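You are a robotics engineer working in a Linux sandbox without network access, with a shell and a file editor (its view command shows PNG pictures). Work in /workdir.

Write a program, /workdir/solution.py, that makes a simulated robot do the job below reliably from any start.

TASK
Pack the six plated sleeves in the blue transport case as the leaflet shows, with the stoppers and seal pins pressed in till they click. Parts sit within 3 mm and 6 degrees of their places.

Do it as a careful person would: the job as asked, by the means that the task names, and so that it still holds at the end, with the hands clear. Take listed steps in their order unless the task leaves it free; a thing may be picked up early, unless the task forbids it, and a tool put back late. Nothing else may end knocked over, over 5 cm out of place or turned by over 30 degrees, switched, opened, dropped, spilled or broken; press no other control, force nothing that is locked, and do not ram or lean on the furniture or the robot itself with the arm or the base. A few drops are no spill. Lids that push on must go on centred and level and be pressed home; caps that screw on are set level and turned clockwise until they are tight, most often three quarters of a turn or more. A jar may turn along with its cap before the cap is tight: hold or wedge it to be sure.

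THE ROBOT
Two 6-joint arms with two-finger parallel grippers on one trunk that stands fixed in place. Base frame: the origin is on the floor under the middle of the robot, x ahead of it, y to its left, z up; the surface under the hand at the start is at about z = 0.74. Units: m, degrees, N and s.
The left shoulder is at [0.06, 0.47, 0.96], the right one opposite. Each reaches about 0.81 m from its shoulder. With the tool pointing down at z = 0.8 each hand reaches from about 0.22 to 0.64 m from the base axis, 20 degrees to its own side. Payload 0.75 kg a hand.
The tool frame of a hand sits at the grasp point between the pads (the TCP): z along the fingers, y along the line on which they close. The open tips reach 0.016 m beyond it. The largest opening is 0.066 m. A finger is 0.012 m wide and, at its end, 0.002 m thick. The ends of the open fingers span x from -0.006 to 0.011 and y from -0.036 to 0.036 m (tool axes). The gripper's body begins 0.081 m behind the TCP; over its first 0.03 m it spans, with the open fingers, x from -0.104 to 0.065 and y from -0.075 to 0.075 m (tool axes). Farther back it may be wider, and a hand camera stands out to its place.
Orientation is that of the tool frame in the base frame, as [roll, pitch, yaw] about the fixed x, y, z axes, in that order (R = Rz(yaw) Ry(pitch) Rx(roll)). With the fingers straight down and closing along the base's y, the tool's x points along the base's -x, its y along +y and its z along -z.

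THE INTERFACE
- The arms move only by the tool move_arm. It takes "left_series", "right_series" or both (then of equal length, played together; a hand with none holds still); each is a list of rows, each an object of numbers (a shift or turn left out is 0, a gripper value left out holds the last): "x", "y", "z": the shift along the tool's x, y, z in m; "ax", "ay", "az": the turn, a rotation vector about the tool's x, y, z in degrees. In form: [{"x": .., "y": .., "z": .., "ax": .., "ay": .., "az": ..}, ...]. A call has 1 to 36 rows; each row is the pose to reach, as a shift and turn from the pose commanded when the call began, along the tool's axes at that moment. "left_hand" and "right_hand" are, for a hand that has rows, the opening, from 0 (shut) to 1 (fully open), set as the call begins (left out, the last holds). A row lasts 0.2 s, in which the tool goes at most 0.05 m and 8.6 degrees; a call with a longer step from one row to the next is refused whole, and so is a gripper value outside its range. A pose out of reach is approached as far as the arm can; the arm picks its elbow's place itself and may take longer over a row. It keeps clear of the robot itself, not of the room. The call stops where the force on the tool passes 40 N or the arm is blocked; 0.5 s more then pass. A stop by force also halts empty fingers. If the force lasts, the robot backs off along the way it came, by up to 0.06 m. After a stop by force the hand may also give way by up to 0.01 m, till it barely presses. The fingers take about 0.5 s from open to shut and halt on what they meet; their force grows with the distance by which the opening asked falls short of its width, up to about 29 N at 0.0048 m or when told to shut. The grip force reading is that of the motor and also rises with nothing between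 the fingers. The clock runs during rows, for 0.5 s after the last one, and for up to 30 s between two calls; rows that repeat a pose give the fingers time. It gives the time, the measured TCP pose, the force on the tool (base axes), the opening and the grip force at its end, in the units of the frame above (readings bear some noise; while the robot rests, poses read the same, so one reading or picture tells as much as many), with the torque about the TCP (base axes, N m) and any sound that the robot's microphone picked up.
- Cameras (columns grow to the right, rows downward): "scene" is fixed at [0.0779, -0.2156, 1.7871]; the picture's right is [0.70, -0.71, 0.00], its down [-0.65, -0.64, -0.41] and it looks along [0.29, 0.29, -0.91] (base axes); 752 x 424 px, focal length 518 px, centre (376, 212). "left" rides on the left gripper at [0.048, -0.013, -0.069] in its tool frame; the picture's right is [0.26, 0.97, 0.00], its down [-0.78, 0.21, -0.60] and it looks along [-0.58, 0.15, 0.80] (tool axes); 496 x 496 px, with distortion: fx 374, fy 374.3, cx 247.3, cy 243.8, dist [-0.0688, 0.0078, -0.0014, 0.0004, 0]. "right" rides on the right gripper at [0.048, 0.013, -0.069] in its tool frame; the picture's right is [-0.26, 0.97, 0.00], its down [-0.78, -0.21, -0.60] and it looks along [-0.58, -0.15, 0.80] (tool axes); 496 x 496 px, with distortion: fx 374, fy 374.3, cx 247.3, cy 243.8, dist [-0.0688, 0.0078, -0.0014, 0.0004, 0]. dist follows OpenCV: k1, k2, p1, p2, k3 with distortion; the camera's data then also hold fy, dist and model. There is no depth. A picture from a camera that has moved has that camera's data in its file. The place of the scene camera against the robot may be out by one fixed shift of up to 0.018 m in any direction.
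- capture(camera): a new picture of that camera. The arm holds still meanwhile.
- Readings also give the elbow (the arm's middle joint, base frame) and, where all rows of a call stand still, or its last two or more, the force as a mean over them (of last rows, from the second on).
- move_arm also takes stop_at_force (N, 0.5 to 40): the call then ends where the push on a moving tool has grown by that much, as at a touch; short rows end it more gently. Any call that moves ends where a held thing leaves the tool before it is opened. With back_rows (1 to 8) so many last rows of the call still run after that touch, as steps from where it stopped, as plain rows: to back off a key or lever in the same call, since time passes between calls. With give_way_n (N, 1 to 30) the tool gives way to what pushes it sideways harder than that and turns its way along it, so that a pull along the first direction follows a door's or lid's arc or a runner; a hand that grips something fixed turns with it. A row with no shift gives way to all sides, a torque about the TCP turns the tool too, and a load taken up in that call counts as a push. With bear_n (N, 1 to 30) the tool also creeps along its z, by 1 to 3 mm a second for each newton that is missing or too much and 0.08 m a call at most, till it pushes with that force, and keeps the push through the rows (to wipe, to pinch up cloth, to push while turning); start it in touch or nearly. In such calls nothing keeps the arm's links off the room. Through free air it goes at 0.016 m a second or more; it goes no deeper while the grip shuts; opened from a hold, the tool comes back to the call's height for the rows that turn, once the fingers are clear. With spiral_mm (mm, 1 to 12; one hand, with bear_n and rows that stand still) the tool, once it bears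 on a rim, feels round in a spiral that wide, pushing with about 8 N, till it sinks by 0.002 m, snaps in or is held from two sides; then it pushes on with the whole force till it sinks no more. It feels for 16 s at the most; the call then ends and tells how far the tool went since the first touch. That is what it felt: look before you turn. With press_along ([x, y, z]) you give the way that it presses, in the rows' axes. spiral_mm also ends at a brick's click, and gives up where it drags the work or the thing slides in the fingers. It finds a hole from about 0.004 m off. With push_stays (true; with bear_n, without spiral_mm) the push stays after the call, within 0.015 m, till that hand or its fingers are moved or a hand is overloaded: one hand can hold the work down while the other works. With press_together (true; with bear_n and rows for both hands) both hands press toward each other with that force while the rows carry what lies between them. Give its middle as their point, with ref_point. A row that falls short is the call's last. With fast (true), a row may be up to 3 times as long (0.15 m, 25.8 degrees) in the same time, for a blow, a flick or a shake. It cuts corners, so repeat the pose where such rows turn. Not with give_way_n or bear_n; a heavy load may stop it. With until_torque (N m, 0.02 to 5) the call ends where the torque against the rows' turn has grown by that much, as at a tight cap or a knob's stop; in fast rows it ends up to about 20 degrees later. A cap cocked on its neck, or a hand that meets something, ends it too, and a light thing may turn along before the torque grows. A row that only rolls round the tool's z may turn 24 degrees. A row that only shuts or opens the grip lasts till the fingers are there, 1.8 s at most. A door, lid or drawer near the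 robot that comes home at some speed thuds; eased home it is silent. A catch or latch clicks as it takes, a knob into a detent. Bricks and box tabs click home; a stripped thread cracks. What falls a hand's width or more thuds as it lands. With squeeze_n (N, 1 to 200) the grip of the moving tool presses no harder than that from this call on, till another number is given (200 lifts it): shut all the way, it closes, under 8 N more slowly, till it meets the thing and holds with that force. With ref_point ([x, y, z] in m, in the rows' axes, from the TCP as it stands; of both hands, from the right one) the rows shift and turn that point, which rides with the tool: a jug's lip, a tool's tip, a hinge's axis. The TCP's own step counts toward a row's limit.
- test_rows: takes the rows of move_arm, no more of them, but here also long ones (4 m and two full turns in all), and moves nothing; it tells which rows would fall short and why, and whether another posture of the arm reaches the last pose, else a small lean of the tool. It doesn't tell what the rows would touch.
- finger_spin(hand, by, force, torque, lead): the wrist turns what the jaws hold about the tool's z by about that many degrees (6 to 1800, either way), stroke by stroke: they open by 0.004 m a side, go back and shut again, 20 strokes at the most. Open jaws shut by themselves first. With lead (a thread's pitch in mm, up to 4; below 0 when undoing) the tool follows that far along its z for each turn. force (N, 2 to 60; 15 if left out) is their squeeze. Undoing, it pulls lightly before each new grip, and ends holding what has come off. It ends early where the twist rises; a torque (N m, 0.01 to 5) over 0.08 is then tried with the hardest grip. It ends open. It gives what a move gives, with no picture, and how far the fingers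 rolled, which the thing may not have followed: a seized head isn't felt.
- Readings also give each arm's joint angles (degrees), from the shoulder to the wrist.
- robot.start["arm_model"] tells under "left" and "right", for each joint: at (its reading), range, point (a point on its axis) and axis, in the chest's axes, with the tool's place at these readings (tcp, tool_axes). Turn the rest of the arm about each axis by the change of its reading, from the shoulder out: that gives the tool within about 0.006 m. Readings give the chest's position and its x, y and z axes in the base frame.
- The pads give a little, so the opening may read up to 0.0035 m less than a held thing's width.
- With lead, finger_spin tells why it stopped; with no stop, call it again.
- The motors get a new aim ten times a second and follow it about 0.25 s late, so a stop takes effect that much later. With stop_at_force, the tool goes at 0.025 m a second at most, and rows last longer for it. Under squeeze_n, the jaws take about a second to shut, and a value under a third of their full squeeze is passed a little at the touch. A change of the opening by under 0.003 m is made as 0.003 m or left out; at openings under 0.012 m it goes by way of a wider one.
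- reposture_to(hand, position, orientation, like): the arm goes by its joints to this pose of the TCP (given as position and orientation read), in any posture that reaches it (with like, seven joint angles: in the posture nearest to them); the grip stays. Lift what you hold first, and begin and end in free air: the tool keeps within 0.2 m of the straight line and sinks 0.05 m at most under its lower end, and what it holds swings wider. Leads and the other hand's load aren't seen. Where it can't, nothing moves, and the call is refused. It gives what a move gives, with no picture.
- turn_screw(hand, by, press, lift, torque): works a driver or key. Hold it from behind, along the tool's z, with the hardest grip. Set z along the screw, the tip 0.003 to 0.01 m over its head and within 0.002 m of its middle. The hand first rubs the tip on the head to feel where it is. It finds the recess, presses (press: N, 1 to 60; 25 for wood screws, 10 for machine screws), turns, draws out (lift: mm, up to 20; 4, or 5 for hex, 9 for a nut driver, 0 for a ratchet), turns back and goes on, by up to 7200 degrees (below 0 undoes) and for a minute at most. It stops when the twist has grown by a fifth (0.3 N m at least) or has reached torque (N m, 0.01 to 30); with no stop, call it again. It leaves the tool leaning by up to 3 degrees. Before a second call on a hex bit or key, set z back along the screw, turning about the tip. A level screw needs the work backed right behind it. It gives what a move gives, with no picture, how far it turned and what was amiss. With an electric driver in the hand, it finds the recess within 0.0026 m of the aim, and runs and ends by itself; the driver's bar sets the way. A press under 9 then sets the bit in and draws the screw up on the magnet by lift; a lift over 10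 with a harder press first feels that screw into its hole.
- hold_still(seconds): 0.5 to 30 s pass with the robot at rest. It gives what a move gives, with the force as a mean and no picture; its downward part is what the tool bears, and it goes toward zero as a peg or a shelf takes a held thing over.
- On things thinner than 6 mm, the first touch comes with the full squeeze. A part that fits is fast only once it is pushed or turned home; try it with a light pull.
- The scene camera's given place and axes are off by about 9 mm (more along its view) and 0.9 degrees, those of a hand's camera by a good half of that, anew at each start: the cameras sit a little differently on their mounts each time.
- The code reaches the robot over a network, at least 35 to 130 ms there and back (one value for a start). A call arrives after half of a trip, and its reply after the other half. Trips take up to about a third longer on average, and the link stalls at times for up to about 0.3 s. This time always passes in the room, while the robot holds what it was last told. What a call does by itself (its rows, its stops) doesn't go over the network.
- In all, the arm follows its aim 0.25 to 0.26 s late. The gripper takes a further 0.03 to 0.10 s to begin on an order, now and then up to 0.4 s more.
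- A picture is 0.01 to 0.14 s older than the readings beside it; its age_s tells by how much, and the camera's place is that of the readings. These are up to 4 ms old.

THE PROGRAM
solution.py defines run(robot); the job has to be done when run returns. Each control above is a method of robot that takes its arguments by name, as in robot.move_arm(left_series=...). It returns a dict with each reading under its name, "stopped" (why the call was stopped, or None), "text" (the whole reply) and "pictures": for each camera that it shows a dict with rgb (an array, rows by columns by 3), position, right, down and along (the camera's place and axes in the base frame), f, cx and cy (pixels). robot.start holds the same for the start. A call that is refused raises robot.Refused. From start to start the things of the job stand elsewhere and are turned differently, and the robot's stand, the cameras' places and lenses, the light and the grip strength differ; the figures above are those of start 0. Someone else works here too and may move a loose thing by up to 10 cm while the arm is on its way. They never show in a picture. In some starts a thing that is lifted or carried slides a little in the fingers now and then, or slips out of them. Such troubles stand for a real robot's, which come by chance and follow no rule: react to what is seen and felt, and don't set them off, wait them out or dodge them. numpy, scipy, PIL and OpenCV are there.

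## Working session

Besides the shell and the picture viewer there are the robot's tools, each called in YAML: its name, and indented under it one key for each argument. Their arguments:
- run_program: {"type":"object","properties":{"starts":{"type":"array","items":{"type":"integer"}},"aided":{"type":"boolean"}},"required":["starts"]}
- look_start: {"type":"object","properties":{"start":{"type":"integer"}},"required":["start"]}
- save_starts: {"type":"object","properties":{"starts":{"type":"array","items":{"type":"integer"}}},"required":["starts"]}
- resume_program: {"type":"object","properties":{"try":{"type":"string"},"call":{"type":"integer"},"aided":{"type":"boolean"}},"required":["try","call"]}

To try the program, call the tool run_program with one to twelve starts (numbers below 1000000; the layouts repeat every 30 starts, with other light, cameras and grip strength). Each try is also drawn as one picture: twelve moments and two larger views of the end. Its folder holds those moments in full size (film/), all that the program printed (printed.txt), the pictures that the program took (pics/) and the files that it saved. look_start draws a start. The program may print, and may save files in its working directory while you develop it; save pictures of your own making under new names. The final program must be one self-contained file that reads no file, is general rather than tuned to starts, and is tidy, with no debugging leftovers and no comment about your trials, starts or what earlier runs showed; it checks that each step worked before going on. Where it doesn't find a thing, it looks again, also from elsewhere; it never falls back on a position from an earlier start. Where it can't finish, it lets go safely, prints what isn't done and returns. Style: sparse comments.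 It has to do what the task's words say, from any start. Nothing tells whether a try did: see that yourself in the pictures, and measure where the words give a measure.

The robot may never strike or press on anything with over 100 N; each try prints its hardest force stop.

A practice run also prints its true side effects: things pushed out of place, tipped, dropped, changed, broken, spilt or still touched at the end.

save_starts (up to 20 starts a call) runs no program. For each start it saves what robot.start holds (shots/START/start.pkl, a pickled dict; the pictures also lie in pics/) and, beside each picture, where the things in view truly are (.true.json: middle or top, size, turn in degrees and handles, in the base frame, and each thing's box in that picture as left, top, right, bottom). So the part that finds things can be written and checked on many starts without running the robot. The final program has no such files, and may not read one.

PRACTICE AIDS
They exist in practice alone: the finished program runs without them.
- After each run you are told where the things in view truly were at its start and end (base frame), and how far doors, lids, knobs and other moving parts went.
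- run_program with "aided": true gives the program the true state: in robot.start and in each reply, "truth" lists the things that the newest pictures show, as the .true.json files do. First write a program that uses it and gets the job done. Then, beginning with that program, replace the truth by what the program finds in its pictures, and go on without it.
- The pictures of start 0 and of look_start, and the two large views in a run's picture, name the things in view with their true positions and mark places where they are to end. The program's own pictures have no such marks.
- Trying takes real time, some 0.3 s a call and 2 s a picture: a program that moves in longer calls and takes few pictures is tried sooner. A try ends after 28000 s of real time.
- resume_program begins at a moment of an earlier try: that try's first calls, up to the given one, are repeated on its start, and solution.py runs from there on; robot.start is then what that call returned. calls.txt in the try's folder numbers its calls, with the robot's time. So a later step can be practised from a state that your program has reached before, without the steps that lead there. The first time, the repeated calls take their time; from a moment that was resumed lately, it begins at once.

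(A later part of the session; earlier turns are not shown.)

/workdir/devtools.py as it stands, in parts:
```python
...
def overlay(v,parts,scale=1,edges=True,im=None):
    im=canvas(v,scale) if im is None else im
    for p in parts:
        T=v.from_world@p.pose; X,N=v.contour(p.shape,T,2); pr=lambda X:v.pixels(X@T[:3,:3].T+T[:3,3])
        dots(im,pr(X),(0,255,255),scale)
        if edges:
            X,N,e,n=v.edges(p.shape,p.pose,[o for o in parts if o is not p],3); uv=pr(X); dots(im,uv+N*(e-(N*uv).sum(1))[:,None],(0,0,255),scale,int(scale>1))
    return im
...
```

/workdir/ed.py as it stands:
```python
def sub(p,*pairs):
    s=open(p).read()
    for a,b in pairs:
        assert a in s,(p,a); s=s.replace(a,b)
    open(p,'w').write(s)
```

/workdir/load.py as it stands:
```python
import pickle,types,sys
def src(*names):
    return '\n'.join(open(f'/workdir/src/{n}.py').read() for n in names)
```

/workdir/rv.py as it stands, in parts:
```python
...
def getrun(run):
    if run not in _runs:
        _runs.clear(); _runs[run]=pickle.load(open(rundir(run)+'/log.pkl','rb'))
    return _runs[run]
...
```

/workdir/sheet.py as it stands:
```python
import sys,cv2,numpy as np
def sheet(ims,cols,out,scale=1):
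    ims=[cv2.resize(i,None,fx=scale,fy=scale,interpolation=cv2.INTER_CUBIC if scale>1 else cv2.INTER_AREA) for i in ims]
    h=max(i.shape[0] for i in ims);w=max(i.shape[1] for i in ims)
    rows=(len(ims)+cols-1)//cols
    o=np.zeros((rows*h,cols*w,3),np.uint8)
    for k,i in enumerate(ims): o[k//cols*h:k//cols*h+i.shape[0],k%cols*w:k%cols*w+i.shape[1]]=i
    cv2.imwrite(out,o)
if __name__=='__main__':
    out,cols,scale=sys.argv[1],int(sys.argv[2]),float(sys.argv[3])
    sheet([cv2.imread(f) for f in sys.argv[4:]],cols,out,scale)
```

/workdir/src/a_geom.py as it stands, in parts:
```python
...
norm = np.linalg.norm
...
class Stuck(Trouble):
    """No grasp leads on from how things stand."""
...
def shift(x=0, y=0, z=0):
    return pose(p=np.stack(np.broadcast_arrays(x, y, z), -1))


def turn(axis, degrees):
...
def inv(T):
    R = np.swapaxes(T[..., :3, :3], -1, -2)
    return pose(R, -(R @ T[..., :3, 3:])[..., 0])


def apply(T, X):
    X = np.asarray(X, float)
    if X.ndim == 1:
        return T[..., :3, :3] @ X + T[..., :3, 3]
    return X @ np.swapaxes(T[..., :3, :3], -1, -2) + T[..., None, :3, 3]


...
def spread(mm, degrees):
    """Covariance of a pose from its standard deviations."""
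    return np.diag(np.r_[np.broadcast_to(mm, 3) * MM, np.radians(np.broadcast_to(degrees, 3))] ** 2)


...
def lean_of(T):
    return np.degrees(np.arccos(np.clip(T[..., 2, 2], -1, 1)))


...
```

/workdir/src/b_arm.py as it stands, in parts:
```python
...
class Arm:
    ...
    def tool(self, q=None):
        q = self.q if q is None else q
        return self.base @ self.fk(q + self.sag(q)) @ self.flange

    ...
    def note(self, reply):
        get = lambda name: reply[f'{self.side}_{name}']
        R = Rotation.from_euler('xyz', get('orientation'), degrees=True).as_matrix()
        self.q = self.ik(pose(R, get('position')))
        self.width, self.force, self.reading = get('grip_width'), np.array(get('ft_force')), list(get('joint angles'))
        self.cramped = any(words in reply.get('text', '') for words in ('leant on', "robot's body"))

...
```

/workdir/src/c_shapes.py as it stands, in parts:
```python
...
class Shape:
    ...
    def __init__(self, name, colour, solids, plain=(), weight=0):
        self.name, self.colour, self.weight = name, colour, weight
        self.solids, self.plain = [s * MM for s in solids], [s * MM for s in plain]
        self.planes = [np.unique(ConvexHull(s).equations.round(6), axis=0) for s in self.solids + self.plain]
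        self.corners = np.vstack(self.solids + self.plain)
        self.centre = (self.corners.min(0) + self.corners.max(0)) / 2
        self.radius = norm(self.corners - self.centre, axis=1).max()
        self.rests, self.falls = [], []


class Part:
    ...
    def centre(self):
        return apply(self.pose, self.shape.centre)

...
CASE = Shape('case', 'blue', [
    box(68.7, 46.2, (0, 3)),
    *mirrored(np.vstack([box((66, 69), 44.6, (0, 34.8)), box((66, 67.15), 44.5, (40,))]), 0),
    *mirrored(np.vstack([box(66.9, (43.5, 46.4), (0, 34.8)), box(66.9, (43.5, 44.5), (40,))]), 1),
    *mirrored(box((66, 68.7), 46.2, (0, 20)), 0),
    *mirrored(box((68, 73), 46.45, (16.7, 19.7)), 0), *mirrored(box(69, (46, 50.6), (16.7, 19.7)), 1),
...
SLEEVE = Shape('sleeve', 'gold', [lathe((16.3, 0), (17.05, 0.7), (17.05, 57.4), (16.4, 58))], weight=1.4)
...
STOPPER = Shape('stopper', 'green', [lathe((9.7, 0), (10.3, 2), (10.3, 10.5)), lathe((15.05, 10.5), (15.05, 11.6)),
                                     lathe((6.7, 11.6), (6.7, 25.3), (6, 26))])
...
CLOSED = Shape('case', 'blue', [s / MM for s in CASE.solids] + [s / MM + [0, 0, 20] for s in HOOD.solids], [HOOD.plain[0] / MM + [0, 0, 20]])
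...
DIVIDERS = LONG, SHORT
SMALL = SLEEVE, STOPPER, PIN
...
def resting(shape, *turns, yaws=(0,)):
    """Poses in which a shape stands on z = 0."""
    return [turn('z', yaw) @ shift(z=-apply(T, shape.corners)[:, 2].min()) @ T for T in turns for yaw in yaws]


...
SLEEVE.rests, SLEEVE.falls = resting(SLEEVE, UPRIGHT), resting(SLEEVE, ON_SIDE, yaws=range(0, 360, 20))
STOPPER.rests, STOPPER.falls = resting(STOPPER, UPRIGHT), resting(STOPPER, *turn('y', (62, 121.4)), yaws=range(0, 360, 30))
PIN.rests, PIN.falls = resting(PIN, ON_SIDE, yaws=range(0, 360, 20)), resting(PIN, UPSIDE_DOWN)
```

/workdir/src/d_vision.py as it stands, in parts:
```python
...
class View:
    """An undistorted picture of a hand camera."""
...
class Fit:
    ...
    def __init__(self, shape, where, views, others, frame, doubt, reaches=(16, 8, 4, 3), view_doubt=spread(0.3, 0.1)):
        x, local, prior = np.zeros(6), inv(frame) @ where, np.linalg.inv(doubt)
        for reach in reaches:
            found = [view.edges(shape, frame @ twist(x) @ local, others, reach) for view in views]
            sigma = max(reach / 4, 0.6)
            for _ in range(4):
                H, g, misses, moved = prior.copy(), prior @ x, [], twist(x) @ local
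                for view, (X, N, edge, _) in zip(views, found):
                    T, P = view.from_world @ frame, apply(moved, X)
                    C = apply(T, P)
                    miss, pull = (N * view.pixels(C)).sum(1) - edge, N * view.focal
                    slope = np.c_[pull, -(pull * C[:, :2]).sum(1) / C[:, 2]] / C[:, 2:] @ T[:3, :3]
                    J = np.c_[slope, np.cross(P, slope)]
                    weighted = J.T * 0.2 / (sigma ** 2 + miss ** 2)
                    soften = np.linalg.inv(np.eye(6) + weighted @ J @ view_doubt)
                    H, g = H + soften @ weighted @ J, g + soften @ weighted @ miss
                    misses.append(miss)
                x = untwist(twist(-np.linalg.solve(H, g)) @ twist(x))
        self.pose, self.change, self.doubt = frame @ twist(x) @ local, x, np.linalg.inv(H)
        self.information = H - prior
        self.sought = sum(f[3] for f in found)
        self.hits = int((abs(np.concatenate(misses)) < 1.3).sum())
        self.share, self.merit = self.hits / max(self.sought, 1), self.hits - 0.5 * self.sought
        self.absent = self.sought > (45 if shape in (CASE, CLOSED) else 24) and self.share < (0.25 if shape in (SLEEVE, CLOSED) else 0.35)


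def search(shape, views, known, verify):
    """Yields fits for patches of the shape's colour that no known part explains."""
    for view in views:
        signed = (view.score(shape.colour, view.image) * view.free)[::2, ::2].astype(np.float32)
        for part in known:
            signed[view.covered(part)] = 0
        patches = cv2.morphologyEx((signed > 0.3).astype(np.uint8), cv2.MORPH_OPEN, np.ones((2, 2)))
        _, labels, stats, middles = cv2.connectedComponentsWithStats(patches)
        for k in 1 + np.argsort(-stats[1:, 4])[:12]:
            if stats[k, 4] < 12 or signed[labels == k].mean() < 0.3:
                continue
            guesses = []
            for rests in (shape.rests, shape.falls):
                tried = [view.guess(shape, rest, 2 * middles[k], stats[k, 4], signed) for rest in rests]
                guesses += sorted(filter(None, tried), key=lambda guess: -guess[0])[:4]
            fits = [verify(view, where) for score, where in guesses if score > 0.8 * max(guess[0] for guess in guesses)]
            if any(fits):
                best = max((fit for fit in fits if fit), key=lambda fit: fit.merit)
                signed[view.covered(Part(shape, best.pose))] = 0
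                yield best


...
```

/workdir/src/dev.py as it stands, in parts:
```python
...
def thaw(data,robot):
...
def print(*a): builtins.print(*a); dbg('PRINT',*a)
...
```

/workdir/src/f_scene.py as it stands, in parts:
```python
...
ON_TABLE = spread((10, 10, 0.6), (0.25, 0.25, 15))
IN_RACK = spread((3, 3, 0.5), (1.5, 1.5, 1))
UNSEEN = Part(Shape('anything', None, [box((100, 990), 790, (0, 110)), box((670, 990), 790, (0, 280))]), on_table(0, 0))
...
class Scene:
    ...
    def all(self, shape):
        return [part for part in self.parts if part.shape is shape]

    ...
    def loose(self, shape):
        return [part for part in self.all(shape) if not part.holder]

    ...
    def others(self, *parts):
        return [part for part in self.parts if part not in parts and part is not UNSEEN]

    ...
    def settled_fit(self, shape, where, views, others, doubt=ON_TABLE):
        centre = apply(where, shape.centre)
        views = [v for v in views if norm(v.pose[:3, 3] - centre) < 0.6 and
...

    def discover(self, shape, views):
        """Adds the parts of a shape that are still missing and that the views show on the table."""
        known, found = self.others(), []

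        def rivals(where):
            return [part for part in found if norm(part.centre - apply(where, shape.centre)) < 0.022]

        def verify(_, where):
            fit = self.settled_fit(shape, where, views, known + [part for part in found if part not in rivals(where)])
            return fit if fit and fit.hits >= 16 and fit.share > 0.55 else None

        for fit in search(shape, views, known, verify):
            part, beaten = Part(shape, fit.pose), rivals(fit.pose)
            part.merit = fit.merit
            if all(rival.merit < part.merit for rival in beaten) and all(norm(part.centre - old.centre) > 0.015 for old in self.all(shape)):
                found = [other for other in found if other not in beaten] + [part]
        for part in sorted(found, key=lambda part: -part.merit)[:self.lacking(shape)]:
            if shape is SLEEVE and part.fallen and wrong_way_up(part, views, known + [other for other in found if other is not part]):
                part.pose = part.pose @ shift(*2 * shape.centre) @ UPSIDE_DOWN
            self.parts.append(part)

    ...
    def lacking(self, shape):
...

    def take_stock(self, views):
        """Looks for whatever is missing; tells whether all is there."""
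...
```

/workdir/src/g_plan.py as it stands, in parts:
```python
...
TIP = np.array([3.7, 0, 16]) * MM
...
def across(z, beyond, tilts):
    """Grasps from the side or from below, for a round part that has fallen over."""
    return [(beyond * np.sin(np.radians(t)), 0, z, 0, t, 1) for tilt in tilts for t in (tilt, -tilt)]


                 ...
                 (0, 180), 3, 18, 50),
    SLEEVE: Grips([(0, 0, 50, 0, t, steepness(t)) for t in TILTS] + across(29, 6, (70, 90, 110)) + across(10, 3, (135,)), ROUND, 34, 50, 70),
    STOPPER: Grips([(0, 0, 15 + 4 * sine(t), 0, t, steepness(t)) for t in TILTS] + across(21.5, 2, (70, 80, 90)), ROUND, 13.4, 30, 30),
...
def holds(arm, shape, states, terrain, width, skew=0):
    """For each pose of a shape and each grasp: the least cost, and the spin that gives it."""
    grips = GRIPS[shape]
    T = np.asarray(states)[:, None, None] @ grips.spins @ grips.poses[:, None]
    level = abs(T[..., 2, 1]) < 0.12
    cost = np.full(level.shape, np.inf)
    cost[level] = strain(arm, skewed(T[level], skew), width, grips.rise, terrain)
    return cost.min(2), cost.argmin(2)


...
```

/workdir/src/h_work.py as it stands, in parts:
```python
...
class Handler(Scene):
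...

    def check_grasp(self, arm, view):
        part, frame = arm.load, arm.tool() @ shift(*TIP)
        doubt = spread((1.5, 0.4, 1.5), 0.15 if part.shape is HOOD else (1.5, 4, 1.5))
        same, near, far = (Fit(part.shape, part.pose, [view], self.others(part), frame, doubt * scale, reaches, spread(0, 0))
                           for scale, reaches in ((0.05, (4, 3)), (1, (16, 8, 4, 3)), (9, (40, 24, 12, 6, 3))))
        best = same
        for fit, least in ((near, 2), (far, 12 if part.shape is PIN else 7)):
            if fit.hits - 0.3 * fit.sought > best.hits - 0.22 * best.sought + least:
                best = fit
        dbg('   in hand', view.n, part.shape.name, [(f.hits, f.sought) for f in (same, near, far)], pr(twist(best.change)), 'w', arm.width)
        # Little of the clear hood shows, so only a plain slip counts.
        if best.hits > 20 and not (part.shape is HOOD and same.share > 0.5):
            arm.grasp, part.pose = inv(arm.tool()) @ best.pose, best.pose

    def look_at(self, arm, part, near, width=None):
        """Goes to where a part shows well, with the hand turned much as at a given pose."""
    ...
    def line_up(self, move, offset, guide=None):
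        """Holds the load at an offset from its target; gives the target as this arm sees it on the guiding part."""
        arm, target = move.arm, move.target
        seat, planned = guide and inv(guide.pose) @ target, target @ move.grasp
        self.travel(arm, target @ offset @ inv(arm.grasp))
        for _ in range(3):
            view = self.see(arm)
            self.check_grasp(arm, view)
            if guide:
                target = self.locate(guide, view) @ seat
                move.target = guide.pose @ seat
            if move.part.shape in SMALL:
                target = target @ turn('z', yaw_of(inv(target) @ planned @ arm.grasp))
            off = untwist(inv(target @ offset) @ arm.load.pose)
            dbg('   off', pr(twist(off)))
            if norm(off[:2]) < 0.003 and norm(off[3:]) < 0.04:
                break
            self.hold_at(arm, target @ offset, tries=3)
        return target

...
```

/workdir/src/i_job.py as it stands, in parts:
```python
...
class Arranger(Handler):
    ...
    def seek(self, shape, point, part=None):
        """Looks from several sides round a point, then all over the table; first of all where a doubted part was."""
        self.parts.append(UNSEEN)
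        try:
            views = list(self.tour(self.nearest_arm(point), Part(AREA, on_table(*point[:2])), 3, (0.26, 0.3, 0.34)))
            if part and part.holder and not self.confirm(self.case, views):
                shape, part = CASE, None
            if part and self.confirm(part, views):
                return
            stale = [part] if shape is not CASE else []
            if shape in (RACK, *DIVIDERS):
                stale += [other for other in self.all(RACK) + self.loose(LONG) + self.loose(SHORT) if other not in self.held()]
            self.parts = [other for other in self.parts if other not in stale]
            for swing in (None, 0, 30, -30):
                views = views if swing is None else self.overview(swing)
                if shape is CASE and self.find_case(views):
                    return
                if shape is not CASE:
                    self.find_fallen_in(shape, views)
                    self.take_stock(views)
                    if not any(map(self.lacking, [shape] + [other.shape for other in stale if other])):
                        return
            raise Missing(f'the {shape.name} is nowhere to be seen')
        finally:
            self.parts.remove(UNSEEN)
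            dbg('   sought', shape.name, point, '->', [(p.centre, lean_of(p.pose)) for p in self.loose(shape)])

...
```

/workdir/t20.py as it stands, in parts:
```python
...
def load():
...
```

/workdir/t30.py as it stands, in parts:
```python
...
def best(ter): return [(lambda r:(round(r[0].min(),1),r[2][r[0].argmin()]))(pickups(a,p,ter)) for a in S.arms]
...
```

```bash
cd /workdir && F='settle|bring|lower|TRUE|measure .* bore 0'; grep -v -E "$F" runs/032_start43/out.txt | awk '/TROUBLE 525/{p=1} /TROUBLE 893/{p=0} p' | cut -c1-150 | grep -v -E "measure .* (stopper|case)|in hand|gripped|off \[" | head -90
```

```text
TROUBLE 525 the sleeve slipped from the hand
   ends 0.0 0.0 11
   sought sleeve [0.48 0.16 0.85] -> [(array([0.48, 0.15, 0.76]), np.float64(90.02248444674899))]
== call 536 t 1211.0 real 723 sleeve
   left [0.48 0.15 0.76] goal 0 cost 10.0 skew 0 grasp [ 0.  0. 50.] tilt 45
   measure 538 sleeve 17 60 [-6.2 -1.   0.8  0.  -0.  -1.4] sd [0.7  1.47 1.01]
   measure 540 sleeve 24 77 [-6.6 -1.6  0.8  0.  -0.  -0.4] sd [0.59 0.87 0.94]
== call 551 t 1237.2 real 742 sleeve
   left [0.48 0.15 0.79] goal 0 cost 7.4 skew 0 grasp [ 0.  0. 50.] tilt 45
== call 565 t 1259.7 real 761 sleeve
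TROUBLE 565 the sleeve does not enter its cell
== call 566 t 1262.9 real 763 sleeve
   left [0.44 0.09 0.82] goal 0 cost 8.2 skew 0 grasp [ 0.  0. 50.] tilt 45
== call 590 t 1306.8 real 807 stopper
TROUBLE 590 lost sight of the case
   sought case [0.42 0.08 0.76] -> [(array([0.42, 0.06, 0.76]), np.float64(0.0))]
== call 603 t 1360.0 real 830 stopper
  workload 4.551461456008203 [] 0
== call 603 t 1360.0 real 831 stopper
   right [ 0.57 -0.4   0.75] goal 4 cost 4.5 skew 0 grasp [ 0. -0. 16.] tilt 15
== call 620 t 1398.8 real 850 stopper
   right [ 0.57 -0.4   0.78] goal 4 cost 4.5 skew 0 grasp [ 0. -0. 16.] tilt 15
   measure 622 bore 25 32 [-0.3  0.4 -0.5 -0.   0.   0. ] sd [0.48 0.37 1.17]
   HOP stopper 0 1.7
   [call 633] None ['heard: snap']
    press 19 [-0.73  0.02 -1.9 ] F [-0.1  0.3 21.4] 1
   SEAT [ 46.3 -20.5  52.3   0.   -0.1 120.6]
== call 638 t 1424.4 real 873 stopper
   left [ 0.29 -0.09  0.75] goal 0 cost 4.8 skew 0 grasp [ 0.   0.  16.7] tilt 25
== call 655 t 1462.9 real 891 stopper
   left [ 0.29 -0.08  0.78] goal 0 cost 4.4 skew 0 grasp [ 0.   0.  16.7] tilt 25
   measure 657 bore 23 32 [-0.1 -2.  -0.   0.   0.   0. ] sd [0.61 0.59 1.15]
   HOP stopper 0 9.8
   measure 664 bore 25 35 [ 0.  -0.5 -0.5  0.   0.  -0. ] sd [0.55 0.54 1.03]
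   HOP stopper 1 2.5
   [call 675] None ['heard: snap']
    press 19 [-0.67  0.27 -2.69] F [ 1.  -0.9 21. ] 1
   SEAT [ 48.   21.5  51.6   0.   -0.1 120.8]
== call 680 t 1494.2 real 923 stopper
   right [ 0.31 -0.18  0.75] goal 1 cost 5.5 skew 0 grasp [ 0.  -0.  16.7] tilt 25
== call 694 t 1524.6 real 939 stopper
   right [ 0.31 -0.18  0.78] goal 1 cost 4.7 skew 0 grasp [ 0.  -0.  16.7] tilt 25
TROUBLE provoked stopper f 0.64 [ 0.39 -0.02  0.85] lean 8
== call 696 t 1531.1 real 942 dropped
== call 697 t 1532.5 real 943 stopper
TROUBLE 697 the stopper slipped from the hand
   sought stopper [ 0.39 -0.02  0.85] -> [(array([ 0.26, -0.18,  0.75]), np.float64(0.028404970013624603)), (array([ 0.31, -0.24,  0.75]), np.float64(
== call 708 t 1577.3 real 963 stopper
   right [ 0.41 -0.38  0.75] goal 1 cost 5.6 skew 0 grasp [ 0.   0.  16.7] tilt 25
== call 723 t 1605.0 real 977 stopper
   right [ 0.41 -0.38  0.78] goal 1 cost 4.7 skew 0 grasp [ 0.   0.  16.7] tilt 25
   measure 725 bore 27 35 [ 0.5 -0.   0.4 -0.  -0.  -0. ] sd [0.5  0.46 0.94]
   measure 729 bore 27 37 [-0.1  0.3  0.4 -0.  -0.   0. ] sd [0.49 0.47 0.92]
   HOP stopper 0 2.3
   [call 739] None ['heard: snap']
    press 16 [-0.48 -0.09 -3.12] F [ 2.4  2.6 17.7] 1
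   SEAT [ -0.2 -22.1  52.2   0.1  -0.   29.2]
== call 744 t 1633.9 real 1002 stopper
   right [ 0.31 -0.24  0.75] goal 1 cost 6.1 skew 0 grasp [ 0. -0. 17.] tilt 30
== call 756 t 1656.6 real 1014 stopper
   right [ 0.31 -0.24  0.78] goal 1 cost 5.1 skew 0 grasp [ 0. -0. 17.] tilt 30
   measure 758 bore 25 34 [ 2.2  1.5  0.3 -0.   0.  -0. ] sd [0.67 0.64 1.09]
   measure 762 bore 25 37 [ 0.3  0.2 -0.3 -0.   0.  -0. ] sd [0.54 0.56 0.91]
   HOP stopper 0 1.4
   [call 774] None ['heard: snap']
    press 19 [-0.33  0.22 -1.7 ] F [ 1.1  1.6 20.6] 1
   SEAT [-46.1 -19.4  52.    0.1   0.  -18.8]
== call 779 t 1687.8 real 1042 stopper
   right [ 0.28 -0.19  0.75] goal 1 cost 6.3 skew 0 grasp [ 0.   0.  17.3] tilt 35
== call 791 t 1710.9 real 1054 stopper
   right [ 0.28 -0.19  0.78] goal 1 cost 5.1 skew 0 grasp [ 0.   0.  17.3] tilt 35
== call 793 t 1718.8 real 1060 stopper
TROUBLE 793 lost sight of the sleeve
   measure 800 bore 1 20 [-0.6  1.  -0.2  0.   0.   0. ] sd [3.6  2.73 1.4 ]
   measure 803 bore 2 9 [-1.8  0.9 -0.1  0.   0.   0. ] sd [1.62 3.25 1.45]
   measure 800 bore 1 20 [-0.8  1.2 -0.2  0.   0.   0. ] sd [3.58 2.77 1.4 ]
   measure 803 bore 2 9 [-2.1  1.  -0.2  0.   0.   0. ] sd [1.57 3.28 1.46]
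   measure 844 bore 1 23 [-0.1 -0.  -0.  -0.   0.  -0. ] sd [1.92 3.72 1.49]
   measure 876 bore 1 19 [-1.1 -0.3 -0.  -0.   0.   0. ] sd [1.66 3.9  1.5 ]
   sought sleeve [0.44 0.06 0.77] -> []
== call 893 t 1954.0 real 1264 sleeve
```

```bash
cd /workdir && awk '/== call 566 /{p=1} /== call 603/{p=0} p' runs/032_start43/out.txt | cut -c1-150 | grep -v settle; python3 rv.py 32_43 3 0.9 538 540 551 $(awk '/== call 566 /{p=1} /== call 603/{p=0} p' runs/032_start43/out.txt | grep -oE "in hand [0-9]+" | grep -oE "[0-9]+" | tail -1) 590 793 && echo ok
```

```text
== call 566 t 1262.9 real 763 sleeve
   left [0.44 0.09 0.82] goal 0 cost 8.2 skew 0 grasp [ 0.  0. 50.] tilt 45
   in hand 569 sleeve [(21, 35), (22, 35), (22, 36)] [-0.2 -0.  -0.2  0.   0.1  0. ] w 0.0334
   measure 569 case 129 169 [ 0.6 -1.   0.4 -0.   0.   0.1] sd [0.12 0.22 0.33]
   off [-2.1  0.5 -0.6  0.1  0.1  0.2]
    lower [1.32 4.23 8.65] Fz 4.3
    lower [ 0.62 -0.51  4.56] Fz 5.8
    lower [ 0.28  0.84 -0.83] Fz 3.3
    bring [-1.1  0.1 -1.7 -0.3  0.1  0.5] Fz 3.9
   measure 590 case 51 157 [-1.8 -0.4  0.2  0.   0.1 -5.2] sd [0.95 3.89 0.53]
== call 590 t 1306.8 real 807 stopper
TROUBLE 590 lost sight of the case
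   measure 594 case 81 108 [  2.3 -17.    0.6   0.   -0.   -5.1] sd [0.22 0.83 0.84]
   sought case [0.42 0.08 0.76] -> [(array([0.42, 0.06, 0.76]), np.float64(0.0))]
ok
```

View /workdir/v/a.png

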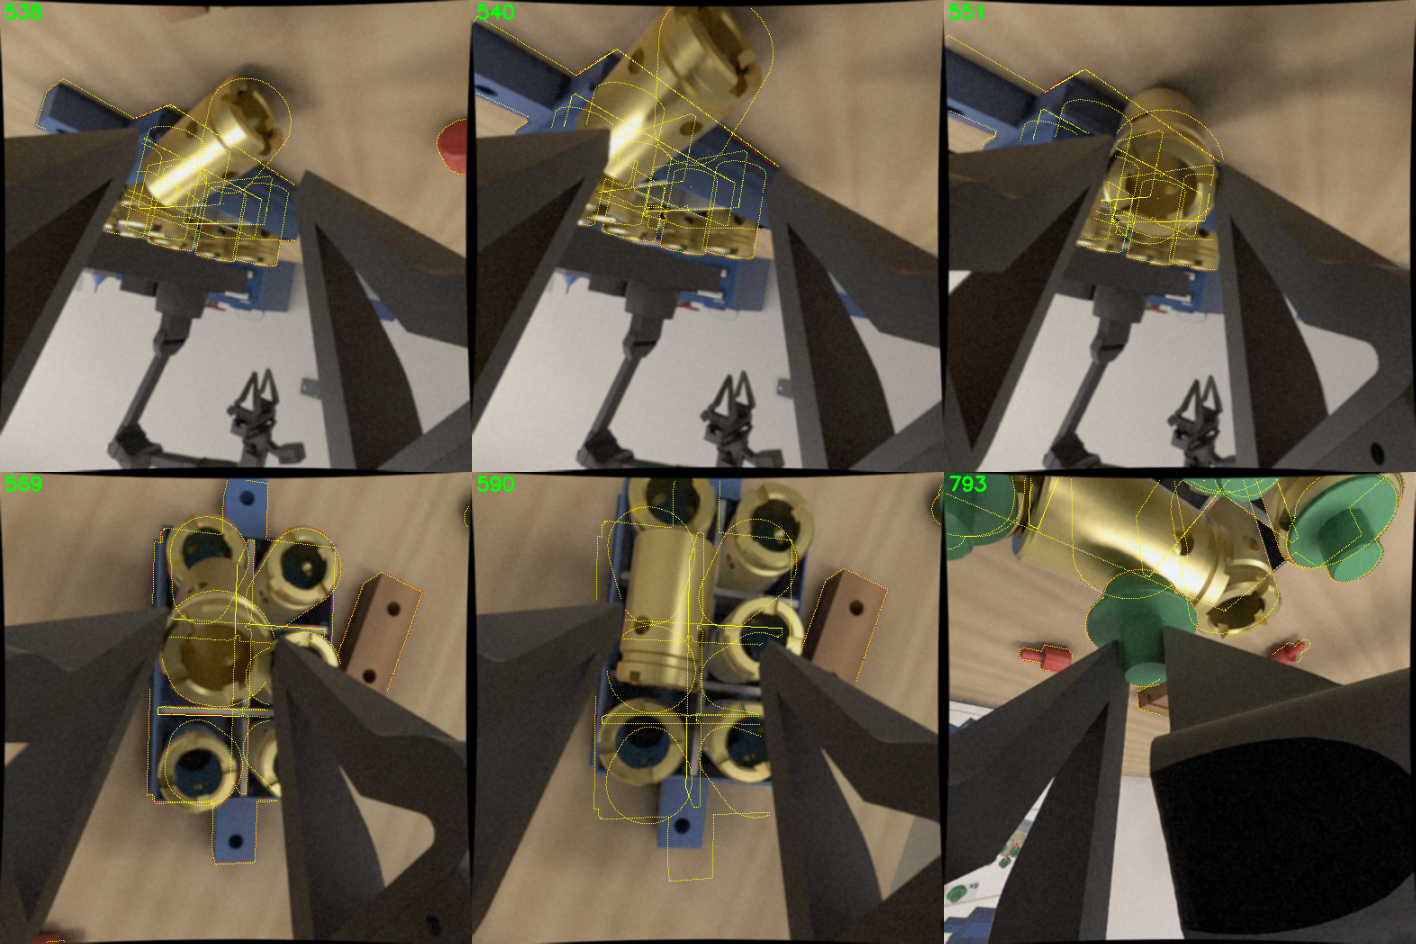

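```bash
cd /workdir && F='settle|bring|lower|TRUE|measure .* bore 0'; grep -v -E "$F" runs/032_start37/out.txt | awk '/TROUBLE 375/{p=1} /TROUBLE 591/{p=0} p' | cut -c1-170 | tail -32;  echo; grep -v -E "$F" runs/032_start46/out.txt | awk '/TROUBLE 612/{p=1} /TROUBLE 708/{p=0} p' | cut -c1-170 | head -24; python3 - <<'EOF'
import cv2,glob,numpy as np
ims=[]
for s,ns in ((37,(-1,)),(46,(-4,-1))):
    f=sorted(glob.glob('/workdir/runs/032_start%d/film/*.png'%s))
    for n in ns: ims.append(cv2.imread(f[n])); print(f[n])
import pickle
def pic(s,n):
    D=pickle.load(open('/workdir/runs/032_start%d/log.pkl'%s,'rb'))
    L=[l for l in D['log'][1:] if l[0]=='capture' and l[3]>=n and l[1]['camera']!='scene'][:3]
    return [cv2.imdecode(list(l[2]['pictures'].values())[0]['rgb'],1)[...,::-1] for l in L]
a=np.hstack(pic(37,492)); b=np.hstack(pic(46,511))
cv2.imwrite('/workdir/v/a.png',np.vstack([a,b]))
EOF
```

```text
   left [0.52 0.03 0.82] goal 0 cost 6.6 skew 0 grasp [ 0. -0. 50.] tilt 40
   in hand 468 sleeve [(58, 75), (52, 76), (54, 76)] [-0.1  0.  -0.1 -0.  -0.  -0. ] w 0.0336
   measure 468 case 87 130 [-0.1 -0.4  0.2 -0.   0.1 -0.1] sd [0.14 0.34 0.5 ]
   off [-0.8  0.2  0.1 -0.  -0.1 -0. ]
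== call 475 t 1046.8 real 673 sleeve
TROUBLE 475 the sleeve does not enter its cell
== call 476 t 1050.0 real 676 sleeve
   left [0.52 0.03 0.82] goal 0 cost 7.1 skew 0 grasp [ 0. -0. 50.] tilt 40
   in hand 478 sleeve [(56, 75), (59, 75), (58, 75)] [ 0.  -0.  -0.1 -0.1 -0.  -0. ] w 0.0336
   measure 478 case 82 143 [ 0.5 -0.1  0.1 -0.   0.3 -0.3] sd [0.13 0.32 0.53]
   off [-1.1  0.5 -1.3 -0.1 -0.2  0.4]
== call 487 t 1063.6 real 688 sleeve
TROUBLE 487 the sleeve does not enter its cell
TROUBLE provoked sleeve f 0.61 [0.42 0.08 0.86] lean 1
   [call 490] None ['heard: thud']
== call 490 t 1071.7 real 693 dropped
== call 491 t 1073.1 real 694 sleeve
TROUBLE 491 the sleeve slipped from the hand
   measure 502 bore 4 18 [-2.4 -1.3  0.3 -0.   0.  -0. ] sd [2.44 2.88 1.14]
   measure 512 bore 2 16 [-2.4 -1.6 -0.2  0.   0.  -0. ] sd [2.34 1.37 1.43]
   measure 527 bore 5 15 [-4.  -4.1 -0.8 -0.   0.   0. ] sd [1.75 1.44 1.41]
   measure 523 bore 2 10 [-1.3 -1.3 -0.5 -0.  -0.  -0. ] sd [2.7  2.95 1.38]
   measure 527 bore 2 14 [-1.3  3.4  0.2  0.   0.   0. ] sd [2.06 2.18 1.41]
   measure 542 bore 3 9 [-2.6  1.3 -0.3  0.   0.  -0. ] sd [1.67 2.98 1.46]
   measure 559 bore 1 14 [ 1.1 -1.2 -0.1  0.   0.  -0. ] sd [3.36 3.17 1.49]
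   measure 542 bore 7 18 [-2.9 -3.2 -0.1  0.   0.  -0. ] sd [1.44 1.16 1.45]
   measure 551 bore 1 10 [-1.2 -1.5 -0.5  0.  -0.  -0. ] sd [3.79 3.28 1.35]
   measure 559 bore 3 13 [ 0.   4.4  0.7 -0.  -0.   0. ] sd [1.72 2.76 1.4 ]
   measure 574 bore 7 16 [-1.5  2.3 -0.4  0.   0.   0. ] sd [1.35 1.53 1.42]
   measure 574 bore 4 17 [-0.7  2.7 -0.3 -0.   0.   0. ] sd [1.46 1.65 1.44]
   sought sleeve [0.42 0.08 0.86] -> [(array([0.56, 0.21, 0.76]), np.float64(89.99363362803874))]
== call 591 t 1310.3 real 829 sleeve

TROUBLE 612 the sleeve is nowhere to be seen
== call 612 t 1378.6 real 800 sleeve
   left [0.52 0.25 0.76] goal 0 cost 9.1 skew 0 grasp [ 0.  0. 50.] tilt 48
   measure 615 sleeve 87 114 [-0.9 -0.1  0.5 -0.1  0.   0.3] sd [0.14 0.16 0.49]
   measure 617 sleeve 102 127 [ 0.  -0.4  0.2  0.   0.   0.2] sd [0.1  0.19 0.34]
   gripped 0.0338 [-0.5  0.8  0.6 -0.2 -0.6 -0.3] q [ -6.42  45.46  89.42 -53.66  56.95 -61.84]
   in hand 627 sleeve [(19, 106), (74, 108), (82, 108)] [-0.6 -0.2  0.2  0.5 -8.3 -0.3] w 0.0335
== call 627 t 1409.9 real 816 sleeve
   left [0.51 0.25 0.78] goal 0 cost 8.2 skew 0 grasp [ 0.  0. 50.] tilt 48
   in hand 631 sleeve [(8, 108), (20, 113), (47, 118)] [ -1.4  -0.3   1.2  -1.7 -16.4   0.7] w 0.0335
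   measure 631 case 15 54 [ 1.9 -0.4  0.3 -0.  -0.   2. ] sd [1.77 3.92 1.38]
== call 631 t 1427.6 real 831 sleeve
TROUBLE 631 lost sight of the case
   measure 637 case 90 146 [ 5.3 14.  -0.7 -0.1 -0.   3.8] sd [0.15 0.34 0.81]
   sought case [ 0.4  -0.08  0.76] -> [(array([ 0.41, -0.07,  0.76]), np.float64(0.0))]
== call 644 t 1488.9 real 874 sleeve
   left [ 0.41 -0.15  0.83] goal 0 cost 8.1 skew 0 grasp [ 0.  0. 50.] tilt 48
   in hand 651 sleeve [(7, 116), (72, 103), (75, 105)] [ 2.4  0.3 -1.2 -0.3 13.3  0.2] w 0.0335
   measure 651 case 57 80 [ 0.3  1.1 -0.2  0.   0.   0.1] sd [0.83 0.73 1.19]
   off [ 25.8 -17.4  -2.   -1.1 -13.5  -0.3]
   in hand 655 sleeve [(2, 107), (45, 108), (55, 108)] [ 1.9 -0.1 -1.  -2.3 12.4  2.3] w 0.0335
   measure 655 case 38 46 [ 0.1 -0.   0.   0.  -0.  -0.1] sd [1.51 3.94 1.41]
   off [ 13.3  -4.    0.1  -4.2 -14.6   0.3]
   in hand 659 sleeve [(28, 107), (42, 108), (62, 108)] [-1.   0.4  0.9  1.7 19.  -4.5] w 0.0335
/workdir/runs/032_start37/film/11_2124s.png
/workdir/runs/032_start46/film/08_1051s.png
/workdir/runs/032_start46/film/11_1910s.png
```

View /workdir/v/a.png

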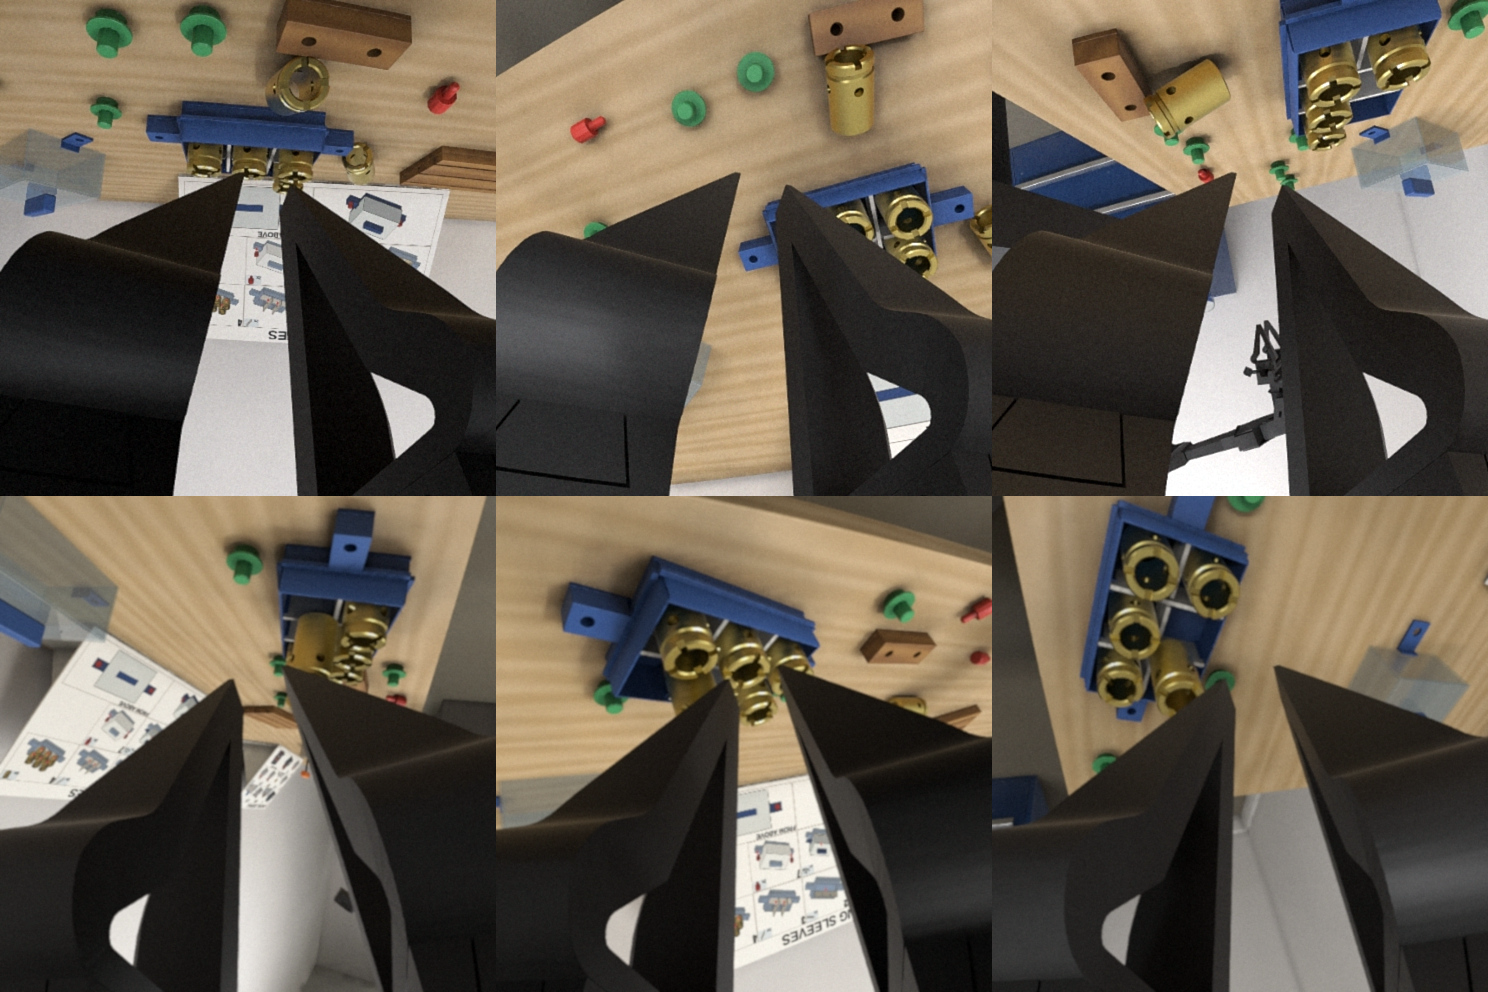

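```bash
cd /workdir && grep "in hand" runs/02[5-9]_*/out.txt runs/03*/out.txt | python3 -c "
import sys,re,numpy as np,collections
D=collections.defaultdict(list)
for l in sys.stdin:
    m=re.search(r'runs/(\w+)/.*in hand (\d+) (.*) \[\((.*)\)\] \[',l)
    v=np.array(re.findall(r'\d+',m[4]),float).reshape(3,2); s=v[:,0]/np.maximum(v[:,1],1); k=s.argmax()
    D[m[3]].append((round(s[k],2),int(v[k,1]),m[1][1:].replace('start',''),m[2]))
for k,v in D.items(): print(k,len(v),*['%.2f/%d %s:%s,'%x for x in sorted(v)[:9]])
"; grep -E "measure .* sleeve" runs/02[5-9]_*/out.txt runs/03*/out.txt | awk '$6>24{printf "%.2f %s %s %s\n",$5/$6,$1,$3,$6}' | sort -n | awk '$1>0.1' | head -30 | sed 's/runs\///;s/\/out.txt://' | tr '\n' ';'; cat devtools.py | head -60
```

```text
long divider 63 0.63/135 25_10:157, 0.79/123 32_46:187, 0.93/145 28_24:159, 0.95/138 25_3:167, 0.95/148 28_24:161, 0.96/139 25_3:164, 0.96/147 32_43:162, 0.97/159 25_29:184, 0.98/131 25_28:205,
short divider 127 0.39/96 32_46:267, 0.55/73 32_46:223, 0.73/91 32_37:209, 0.77/98 25_10:221, 0.80/35 28_24:235, 0.82/39 32_40:205, 0.83/42 25_3:240, 0.84/45 27_0:224, 0.85/27 25_3:203,
sleeve 422 0.28/53 32_46:681, 0.29/31 32_43:551, 0.30/54 32_46:679, 0.40/118 32_46:631, 0.45/125 25_29:413, 0.48/23 32_37:436, 0.49/65 32_43:554, 0.49/98 27_8:255, 0.50/101 27_13:290,
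stopper 395 0.54/56 28_18:438, 0.62/52 28_20:493, 0.62/56 25_27:501, 0.65/57 25_28:620, 0.66/64 25_27:530, 0.68/59 27_17:521, 0.70/61 25_7:417, 0.72/71 25_3:481, 0.73/56 25_27:607,
hood 84 0.55/120 28_22:725, 0.56/100 27_1:701, 0.57/109 28_22:727, 0.57/112 32_40:922, 0.61/114 25_28:916, 0.61/116 25_28:920, 0.66/98 25_29:937, 0.68/38 25_27:688, 0.69/65 25_10:781,
seal pin 245 0.57/40 28_24:909, 0.57/40 28_24:953, 0.57/42 28_24:865, 0.58/31 25_27:792, 0.58/31 28_19:930, 0.59/34 27_17:868, 0.59/51 28_21:151, 0.60/42 28_24:876, 0.60/42 28_24:975,
case 52 0.76/46 32_43:138, 0.86/234 27_14:133, 0.87/53 28_22:137, 0.93/199 25_3:129, 0.93/205 25_3:139, 0.93/235 27_14:131, 0.94/206 25_3:131, 0.94/206 25_3:135, 0.96/51 28_22:139,
0.13 027_start17 418 93;0.28 032_start43 538 60;0.31 032_start43 540 77;0.46 027_start8 306 127;0.46 032_start40 427 87;0.49 027_start13 282 113;0.50 028_start24 259 109;0.51 027_start8 246 110;0.52 025_start10 451 89;0.52 027_start8 336 108;0.53 027_start14 322 110;0.54 032_start32 264 106;0.55 028_start23 305 99;0.55 032_start35 355 96;0.56 027_start13 251 114;0.56 028_start24 379 114;0.57 025_start29 437 115;0.57 028_start21 349 123;0.57 032_start46 477 107;0.58 025_start29 338 116;0.58 025_start29 467 115;0.59 025_start28 344 100;0.59 025_start29 285 116;0.59 025_start29 404 121;0.59 027_start1 315 113;0.59 027_start1 344 103;0.59 027_start13 346 119;0.59 027_start15 288 108;0.59 027_start15 320 115;0.59 032_start32 322 104;from load import *
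from sheet import sheet
import cv2,numpy as np
np.set_printoptions(precision=2,suppress=True,linewidth=200)
def canvas(v,scale=1): return cv2.resize((255*(np.clip(v.image,0,255)/255.)**.75).astype(np.uint8)[...,::-1],None,fx=scale,fy=scale,interpolation=cv2.INTER_CUBIC)
def dots(im,uv,col,scale=1,r=0):
    for p in (uv+.5)*scale-.5: cv2.circle(im,tuple(np.round(p).astype(int).tolist()),r,col,-1)
def overlay(v,parts,scale=1,edges=True,im=None):
    im=canvas(v,scale) if im is None else im
    for p in parts:
        T=v.from_world@p.pose; X,N=v.contour(p.shape,T,2); pr=lambda X:v.pixels(X@T[:3,:3].T+T[:3,3])
        dots(im,pr(X),(0,255,255),scale)
        if edges:
            X,N,e,n=v.edges(p.shape,p.pose,[o for o in parts if o is not p],3); uv=pr(X); dots(im,uv+N*(e-(N*uv).sum(1))[:,None],(0,0,255),scale,int(scale>1))
    return im
from scipy.optimize import least_squares
def sdist(v,solids,T,pts):
    out=np.full(len(pts),1e9)
    for s in solids:
        C=s@T[:3,:3].T+T[:3,3]
        if C[:,2].min()<.008: continue
        uv=v.pixels(C); i=cv2.convexHull(uv.astype(np.float32),returnPoints=False)[:,0]; j=np.roll(i,-1)
        d=uv[j]-uv[i]; n=d[:,::-1]*[1,-1]/(np.linalg.norm(d,axis=1)[:,None]+1e-9); n*=np.sign((n*(uv[i]-uv[i].mean(0))).sum())
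        out=np.minimum(out,(pts@n.T-(n*uv[i]).sum(1)).max(1))
    return out
def fitdims(make,P0,sig,reaches=(8,4,3),f=.6):
    """make(P)-> list of (view, shape, pose, others)"""
    P0=np.array(P0,float);P=P0.copy();sig=np.array(sig,float)
    for reach in reaches:
        pts=[]
        for v,s,T,o in make(P):
            X,N,e,n=v.edges(s,T,o,reach); W=v.from_world@T; uv=v.pixels(X@W[:3,:3].T+W[:3,3]); pts.append(uv+N*(e-(N*uv).sum(1))[:,None])
        def res(z):
            r=np.concatenate([sdist(v,s.solids,v.from_world@T,p) for (v,s,T,o),p in zip(make(P0+z*sig),pts) if len(p)]); sc=max(f,reach/5)
            return np.r_[r/(1+(r/sc)**2)**.35/sc*.5,z]
        def jac(z):
            r=res(z); return np.array([(res(z+e*.02)-r)/.02 for e in np.eye(len(z))]).T
        s=least_squares(res,(P-P0)/sig,jac,max_nfev=6); P=P0+s.x*sig
    print('n',len(s.fun),'med px',np.median(abs(s.fun))*2*f)
    return P
def fitfree(make,P0,sig,views,poses,twist,rounds=4,reach=3):
    """shape params with a free pose per view"""
    P0=np.array(P0,float);P=P0.copy();sig=np.array(sig,float)
    for rnd in range(rounds):
        s=make(P); ds=[make(P+np.eye(len(P))[k]*.05) for k in range(len(P))]
        Hs=np.diag(1/sig**2); gs=(P-P0)/sig**2; med=[];back=[]
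        for k,v in enumerate(views):
            X,N,e,n=v.edges(s,poses[k],[],reach); W=v.from_world@poses[k]; uv=v.pixels(X@W[:3,:3].T+W[:3,3]); p=uv+N*(e-(N*uv).sum(1))[:,None]
            if len(p)<30: back.append(None); continue
            r=sdist(v,s.solids,W,p); w=.3/(.4**2+r**2); med.append(np.median(abs(r)))
            Jp=np.array([sdist(v,d.solids,W,p)-r for d in ds]).T/.05; Jt=np.array([sdist(v,s.solids,W@twist(e*5e-5),p)-r for e in np.eye(6)]).T/5e-5
            A=np.linalg.inv(Jt.T@(Jt*w[:,None])+np.eye(6)*1e3)@(Jt.T*w); back.append((A@r,A@Jp)); Jq=Jp-Jt@(A@Jp)
            Hs+=Jq.T@(Jq*w[:,None]); gs+=Jq.T@(w*r)
        d=-np.linalg.solve(Hs,gs); P+=d
        for k,b in enumerate(back):
            if b: poses[k]=poses[k]@twist(-b[0]-b[1]@d)
        print('med',np.mean(med).round(3))
    return P
class Lite:
    def __init__(s,solids,colour): s.solids=[x*.001 for x in solids]; s.planes=[]; s.colour=colour
```

```bash
cd /workdir && cat > /tmp/e3.py <<'EOF'
import sys; sys.path.insert(0,'/workdir')
from ed import sub
sub('/workdir/src/c_shapes.py',
("self.rests, self.falls = [], []","self.rests, self.falls, self.perches = [], [], []"),
("STOPPER.rests, STOPPER.falls =","SLEEVE.perches = [shift(z=z) @ rest for z in (0, 0.02, 0.038) for rest in resting(SLEEVE, *turn('y', (25, 48, 70, 90)), yaws=range(0, 360, 30))]\nSTOPPER.rests, STOPPER.falls ="))
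sub('/workdir/src/d_vision.py',
("self.share < (0.25 if shape in (SLEEVE, CLOSED) else 0.35)","self.share < 0.35"),
("def search(shape, views, known, verify):","def search(shape, views, known, verify, perched=False):"),
("for rests in (shape.rests, shape.falls):","for rests in [shape.perches[k::4] for k in range(4)] if perched else (shape.rests, shape.falls):"))
sub('/workdir/src/f_scene.py',
("""    def discover(self, shape, views):
        \"\"\"Adds the parts of a shape that are still missing and that the views show on the table.\"\"\"
        known, found = self.others(), []
""","""    def discover(self, shape, views, perched=False):
        \"\"\"Adds the parts of a shape that are still missing and that the views show on the table, or perched on something.\"\"\"
        known, found = self.others(), []
        doubt, hits = (PERCHED, 60) if perched else (ON_TABLE, 16)
"""),
("""            fit = self.settled_fit(shape, where, views, known + [part for part in found if part not in rivals(where)])
            return fit if fit and fit.hits >= 16 and fit.share > 0.55 else None

        for fit in search(shape, views, known, verify):
""","""            fit = self.settled_fit(shape, where, views, known + [part for part in found if part not in rivals(where)], doubt)
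            return fit if fit and fit.hits >= hits and fit.share > 0.55 else None

        masked = [part for part in known if not (perched and part.shape in (CASE, *DIVIDERS))]
        for fit in search(shape, views, masked, verify, perched):
"""),
("IN_RACK = ","PERCHED = spread(12, 15)\nIN_RACK = "))
sub('/workdir/src/i_job.py',
("""                    self.take_stock(views)
                    if not any(map""","""                    self.take_stock(views)
                    if self.lacking(shape) and shape.perches:
                        self.discover(shape, views, perched=True)
                    if not any(map"""))
sub('/workdir/src/g_plan.py',
("for t in (tilt, -tilt)]","for t in (tilt, -tilt)]"),
("0, z, 0, t, 1) for tilt","0, z, 0, t, 2) for tilt"),
("across(29, 6, (70, 90, 110)) + across(10, 3, (135,))","across(29, 6, (35, 42, 48, 55, 70, 90, 110, 130))"),
("""    level = abs(T[..., 2, 1]) < 0.12
""","""    level = abs(T[..., 2, 1]) < 0.12
    if shape is SLEEVE:
        # Held off its centre of gravity, a lying sleeve would swing in the fingers.
        level &= norm((apply(T, TIP) - apply(np.asarray(states), shape.centre)[:, None, None])[..., :2], axis=-1) < 0.011
"""))
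sub('/workdir/src/h_work.py',
("""    def check_grasp(self, arm, view):
""","""    def check_grasp(self, arm, view):
        \"\"\"Measures how the load sits in the fingers; tells whether it shows there.\"\"\"
"""),
("""            arm.grasp, part.pose = inv(arm.tool()) @ best.pose, best.pose
""","""            arm.grasp, part.pose = inv(arm.tool()) @ best.pose, best.pose
        return not best.absent
"""),
("""            self.check_grasp(arm, view)
            if guide:
""","""            if not self.check_grasp(arm, view) and guide and move.part.shape in SMALL:
                raise Stuck(f'the {move.part.shape.name} has turned in the hand')
            if guide:
"""))
EOF
python3 /tmp/e3.py; cat > t42.py <<'EOF'
from rv import *
import time
def views_from(run,mark_n,a,b):
    D=getrun(run); S=thaw(D['marks'][mark_n],None); V=[]
    for l in D['log'][1:]:
        if l[0]!='capture':
            for arm in S.arms:
                if l[3]<=b and (arm.side+'_series' in l[1] or l[1].get('hand')==arm.side): arm.note(l[2])
        elif a<=l[3]<=b and l[1]['camera']!='scene':
            arm=S.arms[l[1]['camera']=='right']; p=dict(l[2]['pictures'][arm.side]); p['rgb']=cv2.imdecode(p['rgb'],1)
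            v=View(arm,p); v.n=l[3]; v.truth=l[2].get('truth'); V.append(v)
    return S,V
if __name__=='__main__':
  ims=[]
  for run,m,a,b,at in (('32_37',491,492,503,None),('32_37',491,503,535,None),('32_46',510,511,523,None),('32_46',510,523,555,None),('32_43',793,794,804,(.44,.06)),('32_43',793,804,836,(.44,.06)),('32_32',497,498,508,None),('32_32',497,508,540,None)):
    S,V=views_from(run,m,a,b)
    gone=min(S.all(SLEEVE),key=lambda p:norm(p.centre[:2]-at)) if at else max(S.loose(SLEEVE),key=lambda p:p.centre[2])
    S.parts.remove(gone); t=time.time(); S.discover(SLEEVE,V,True); p=S.parts[-1]
    print(run,len(V),'%.0fs'%(time.time()-t),'lacking',S.lacking(SLEEVE),p.centre*1e3,lean_of(p.pose),p.merit)
    T=[t for v in V for t in (v.truth or []) if 'sleeve' in t['name'] and norm(np.array(t['centre'])-p.centre)<.02]
    if T: print('   true',T[0]['centre'],T[0].get('tilt'))
    if len(V)<5 and not S.lacking(SLEEVE): ims+=[overlay(v,[p]) for v in V]
  if ims: sheet(ims,3,'v/a.png',.8)
EOF
python3 t42.py
```

```text
   ends 0.0 3.222552682491059 47
32_37 3 2s lacking 0 [380.39 107.93 765.51] 68.31374195145547 55.0
   true [0.381, 0.107, 0.766] 68
   ends 1.3870920530050108 0.03619815423937127 101
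32_37 15 5s lacking 0 [380.5  107.79 765.98] 68.13576420995776 97.5
   true [0.381, 0.107, 0.766] 68
32_46 3 1s lacking 1 [515.46 250.96 756.62] 89.97077692058946 0
   true [0.512, 0.248, 0.757] 90
32_46 15 8s lacking 0 [ 410.71 -107.47  804.98] 1.3532690787912025 48.0
   true [0.408, -0.11, 0.807] 0
32_43 3 1s lacking 1 [438.49  63.83 828.4 ] 3.143487074987706 0
32_43 15 2s lacking 1 [438.49  63.83 828.4 ] 3.143487074987706 0
32_32 3 0s lacking 1 [444.01  49.28 773.  ] 0.0 0
   true [0.44, 0.046, 0.773] 0
32_32 16 0s lacking 1 [444.01  49.28 773.  ] 0.0 0
   true [0.44, 0.046, 0.773] 0
```

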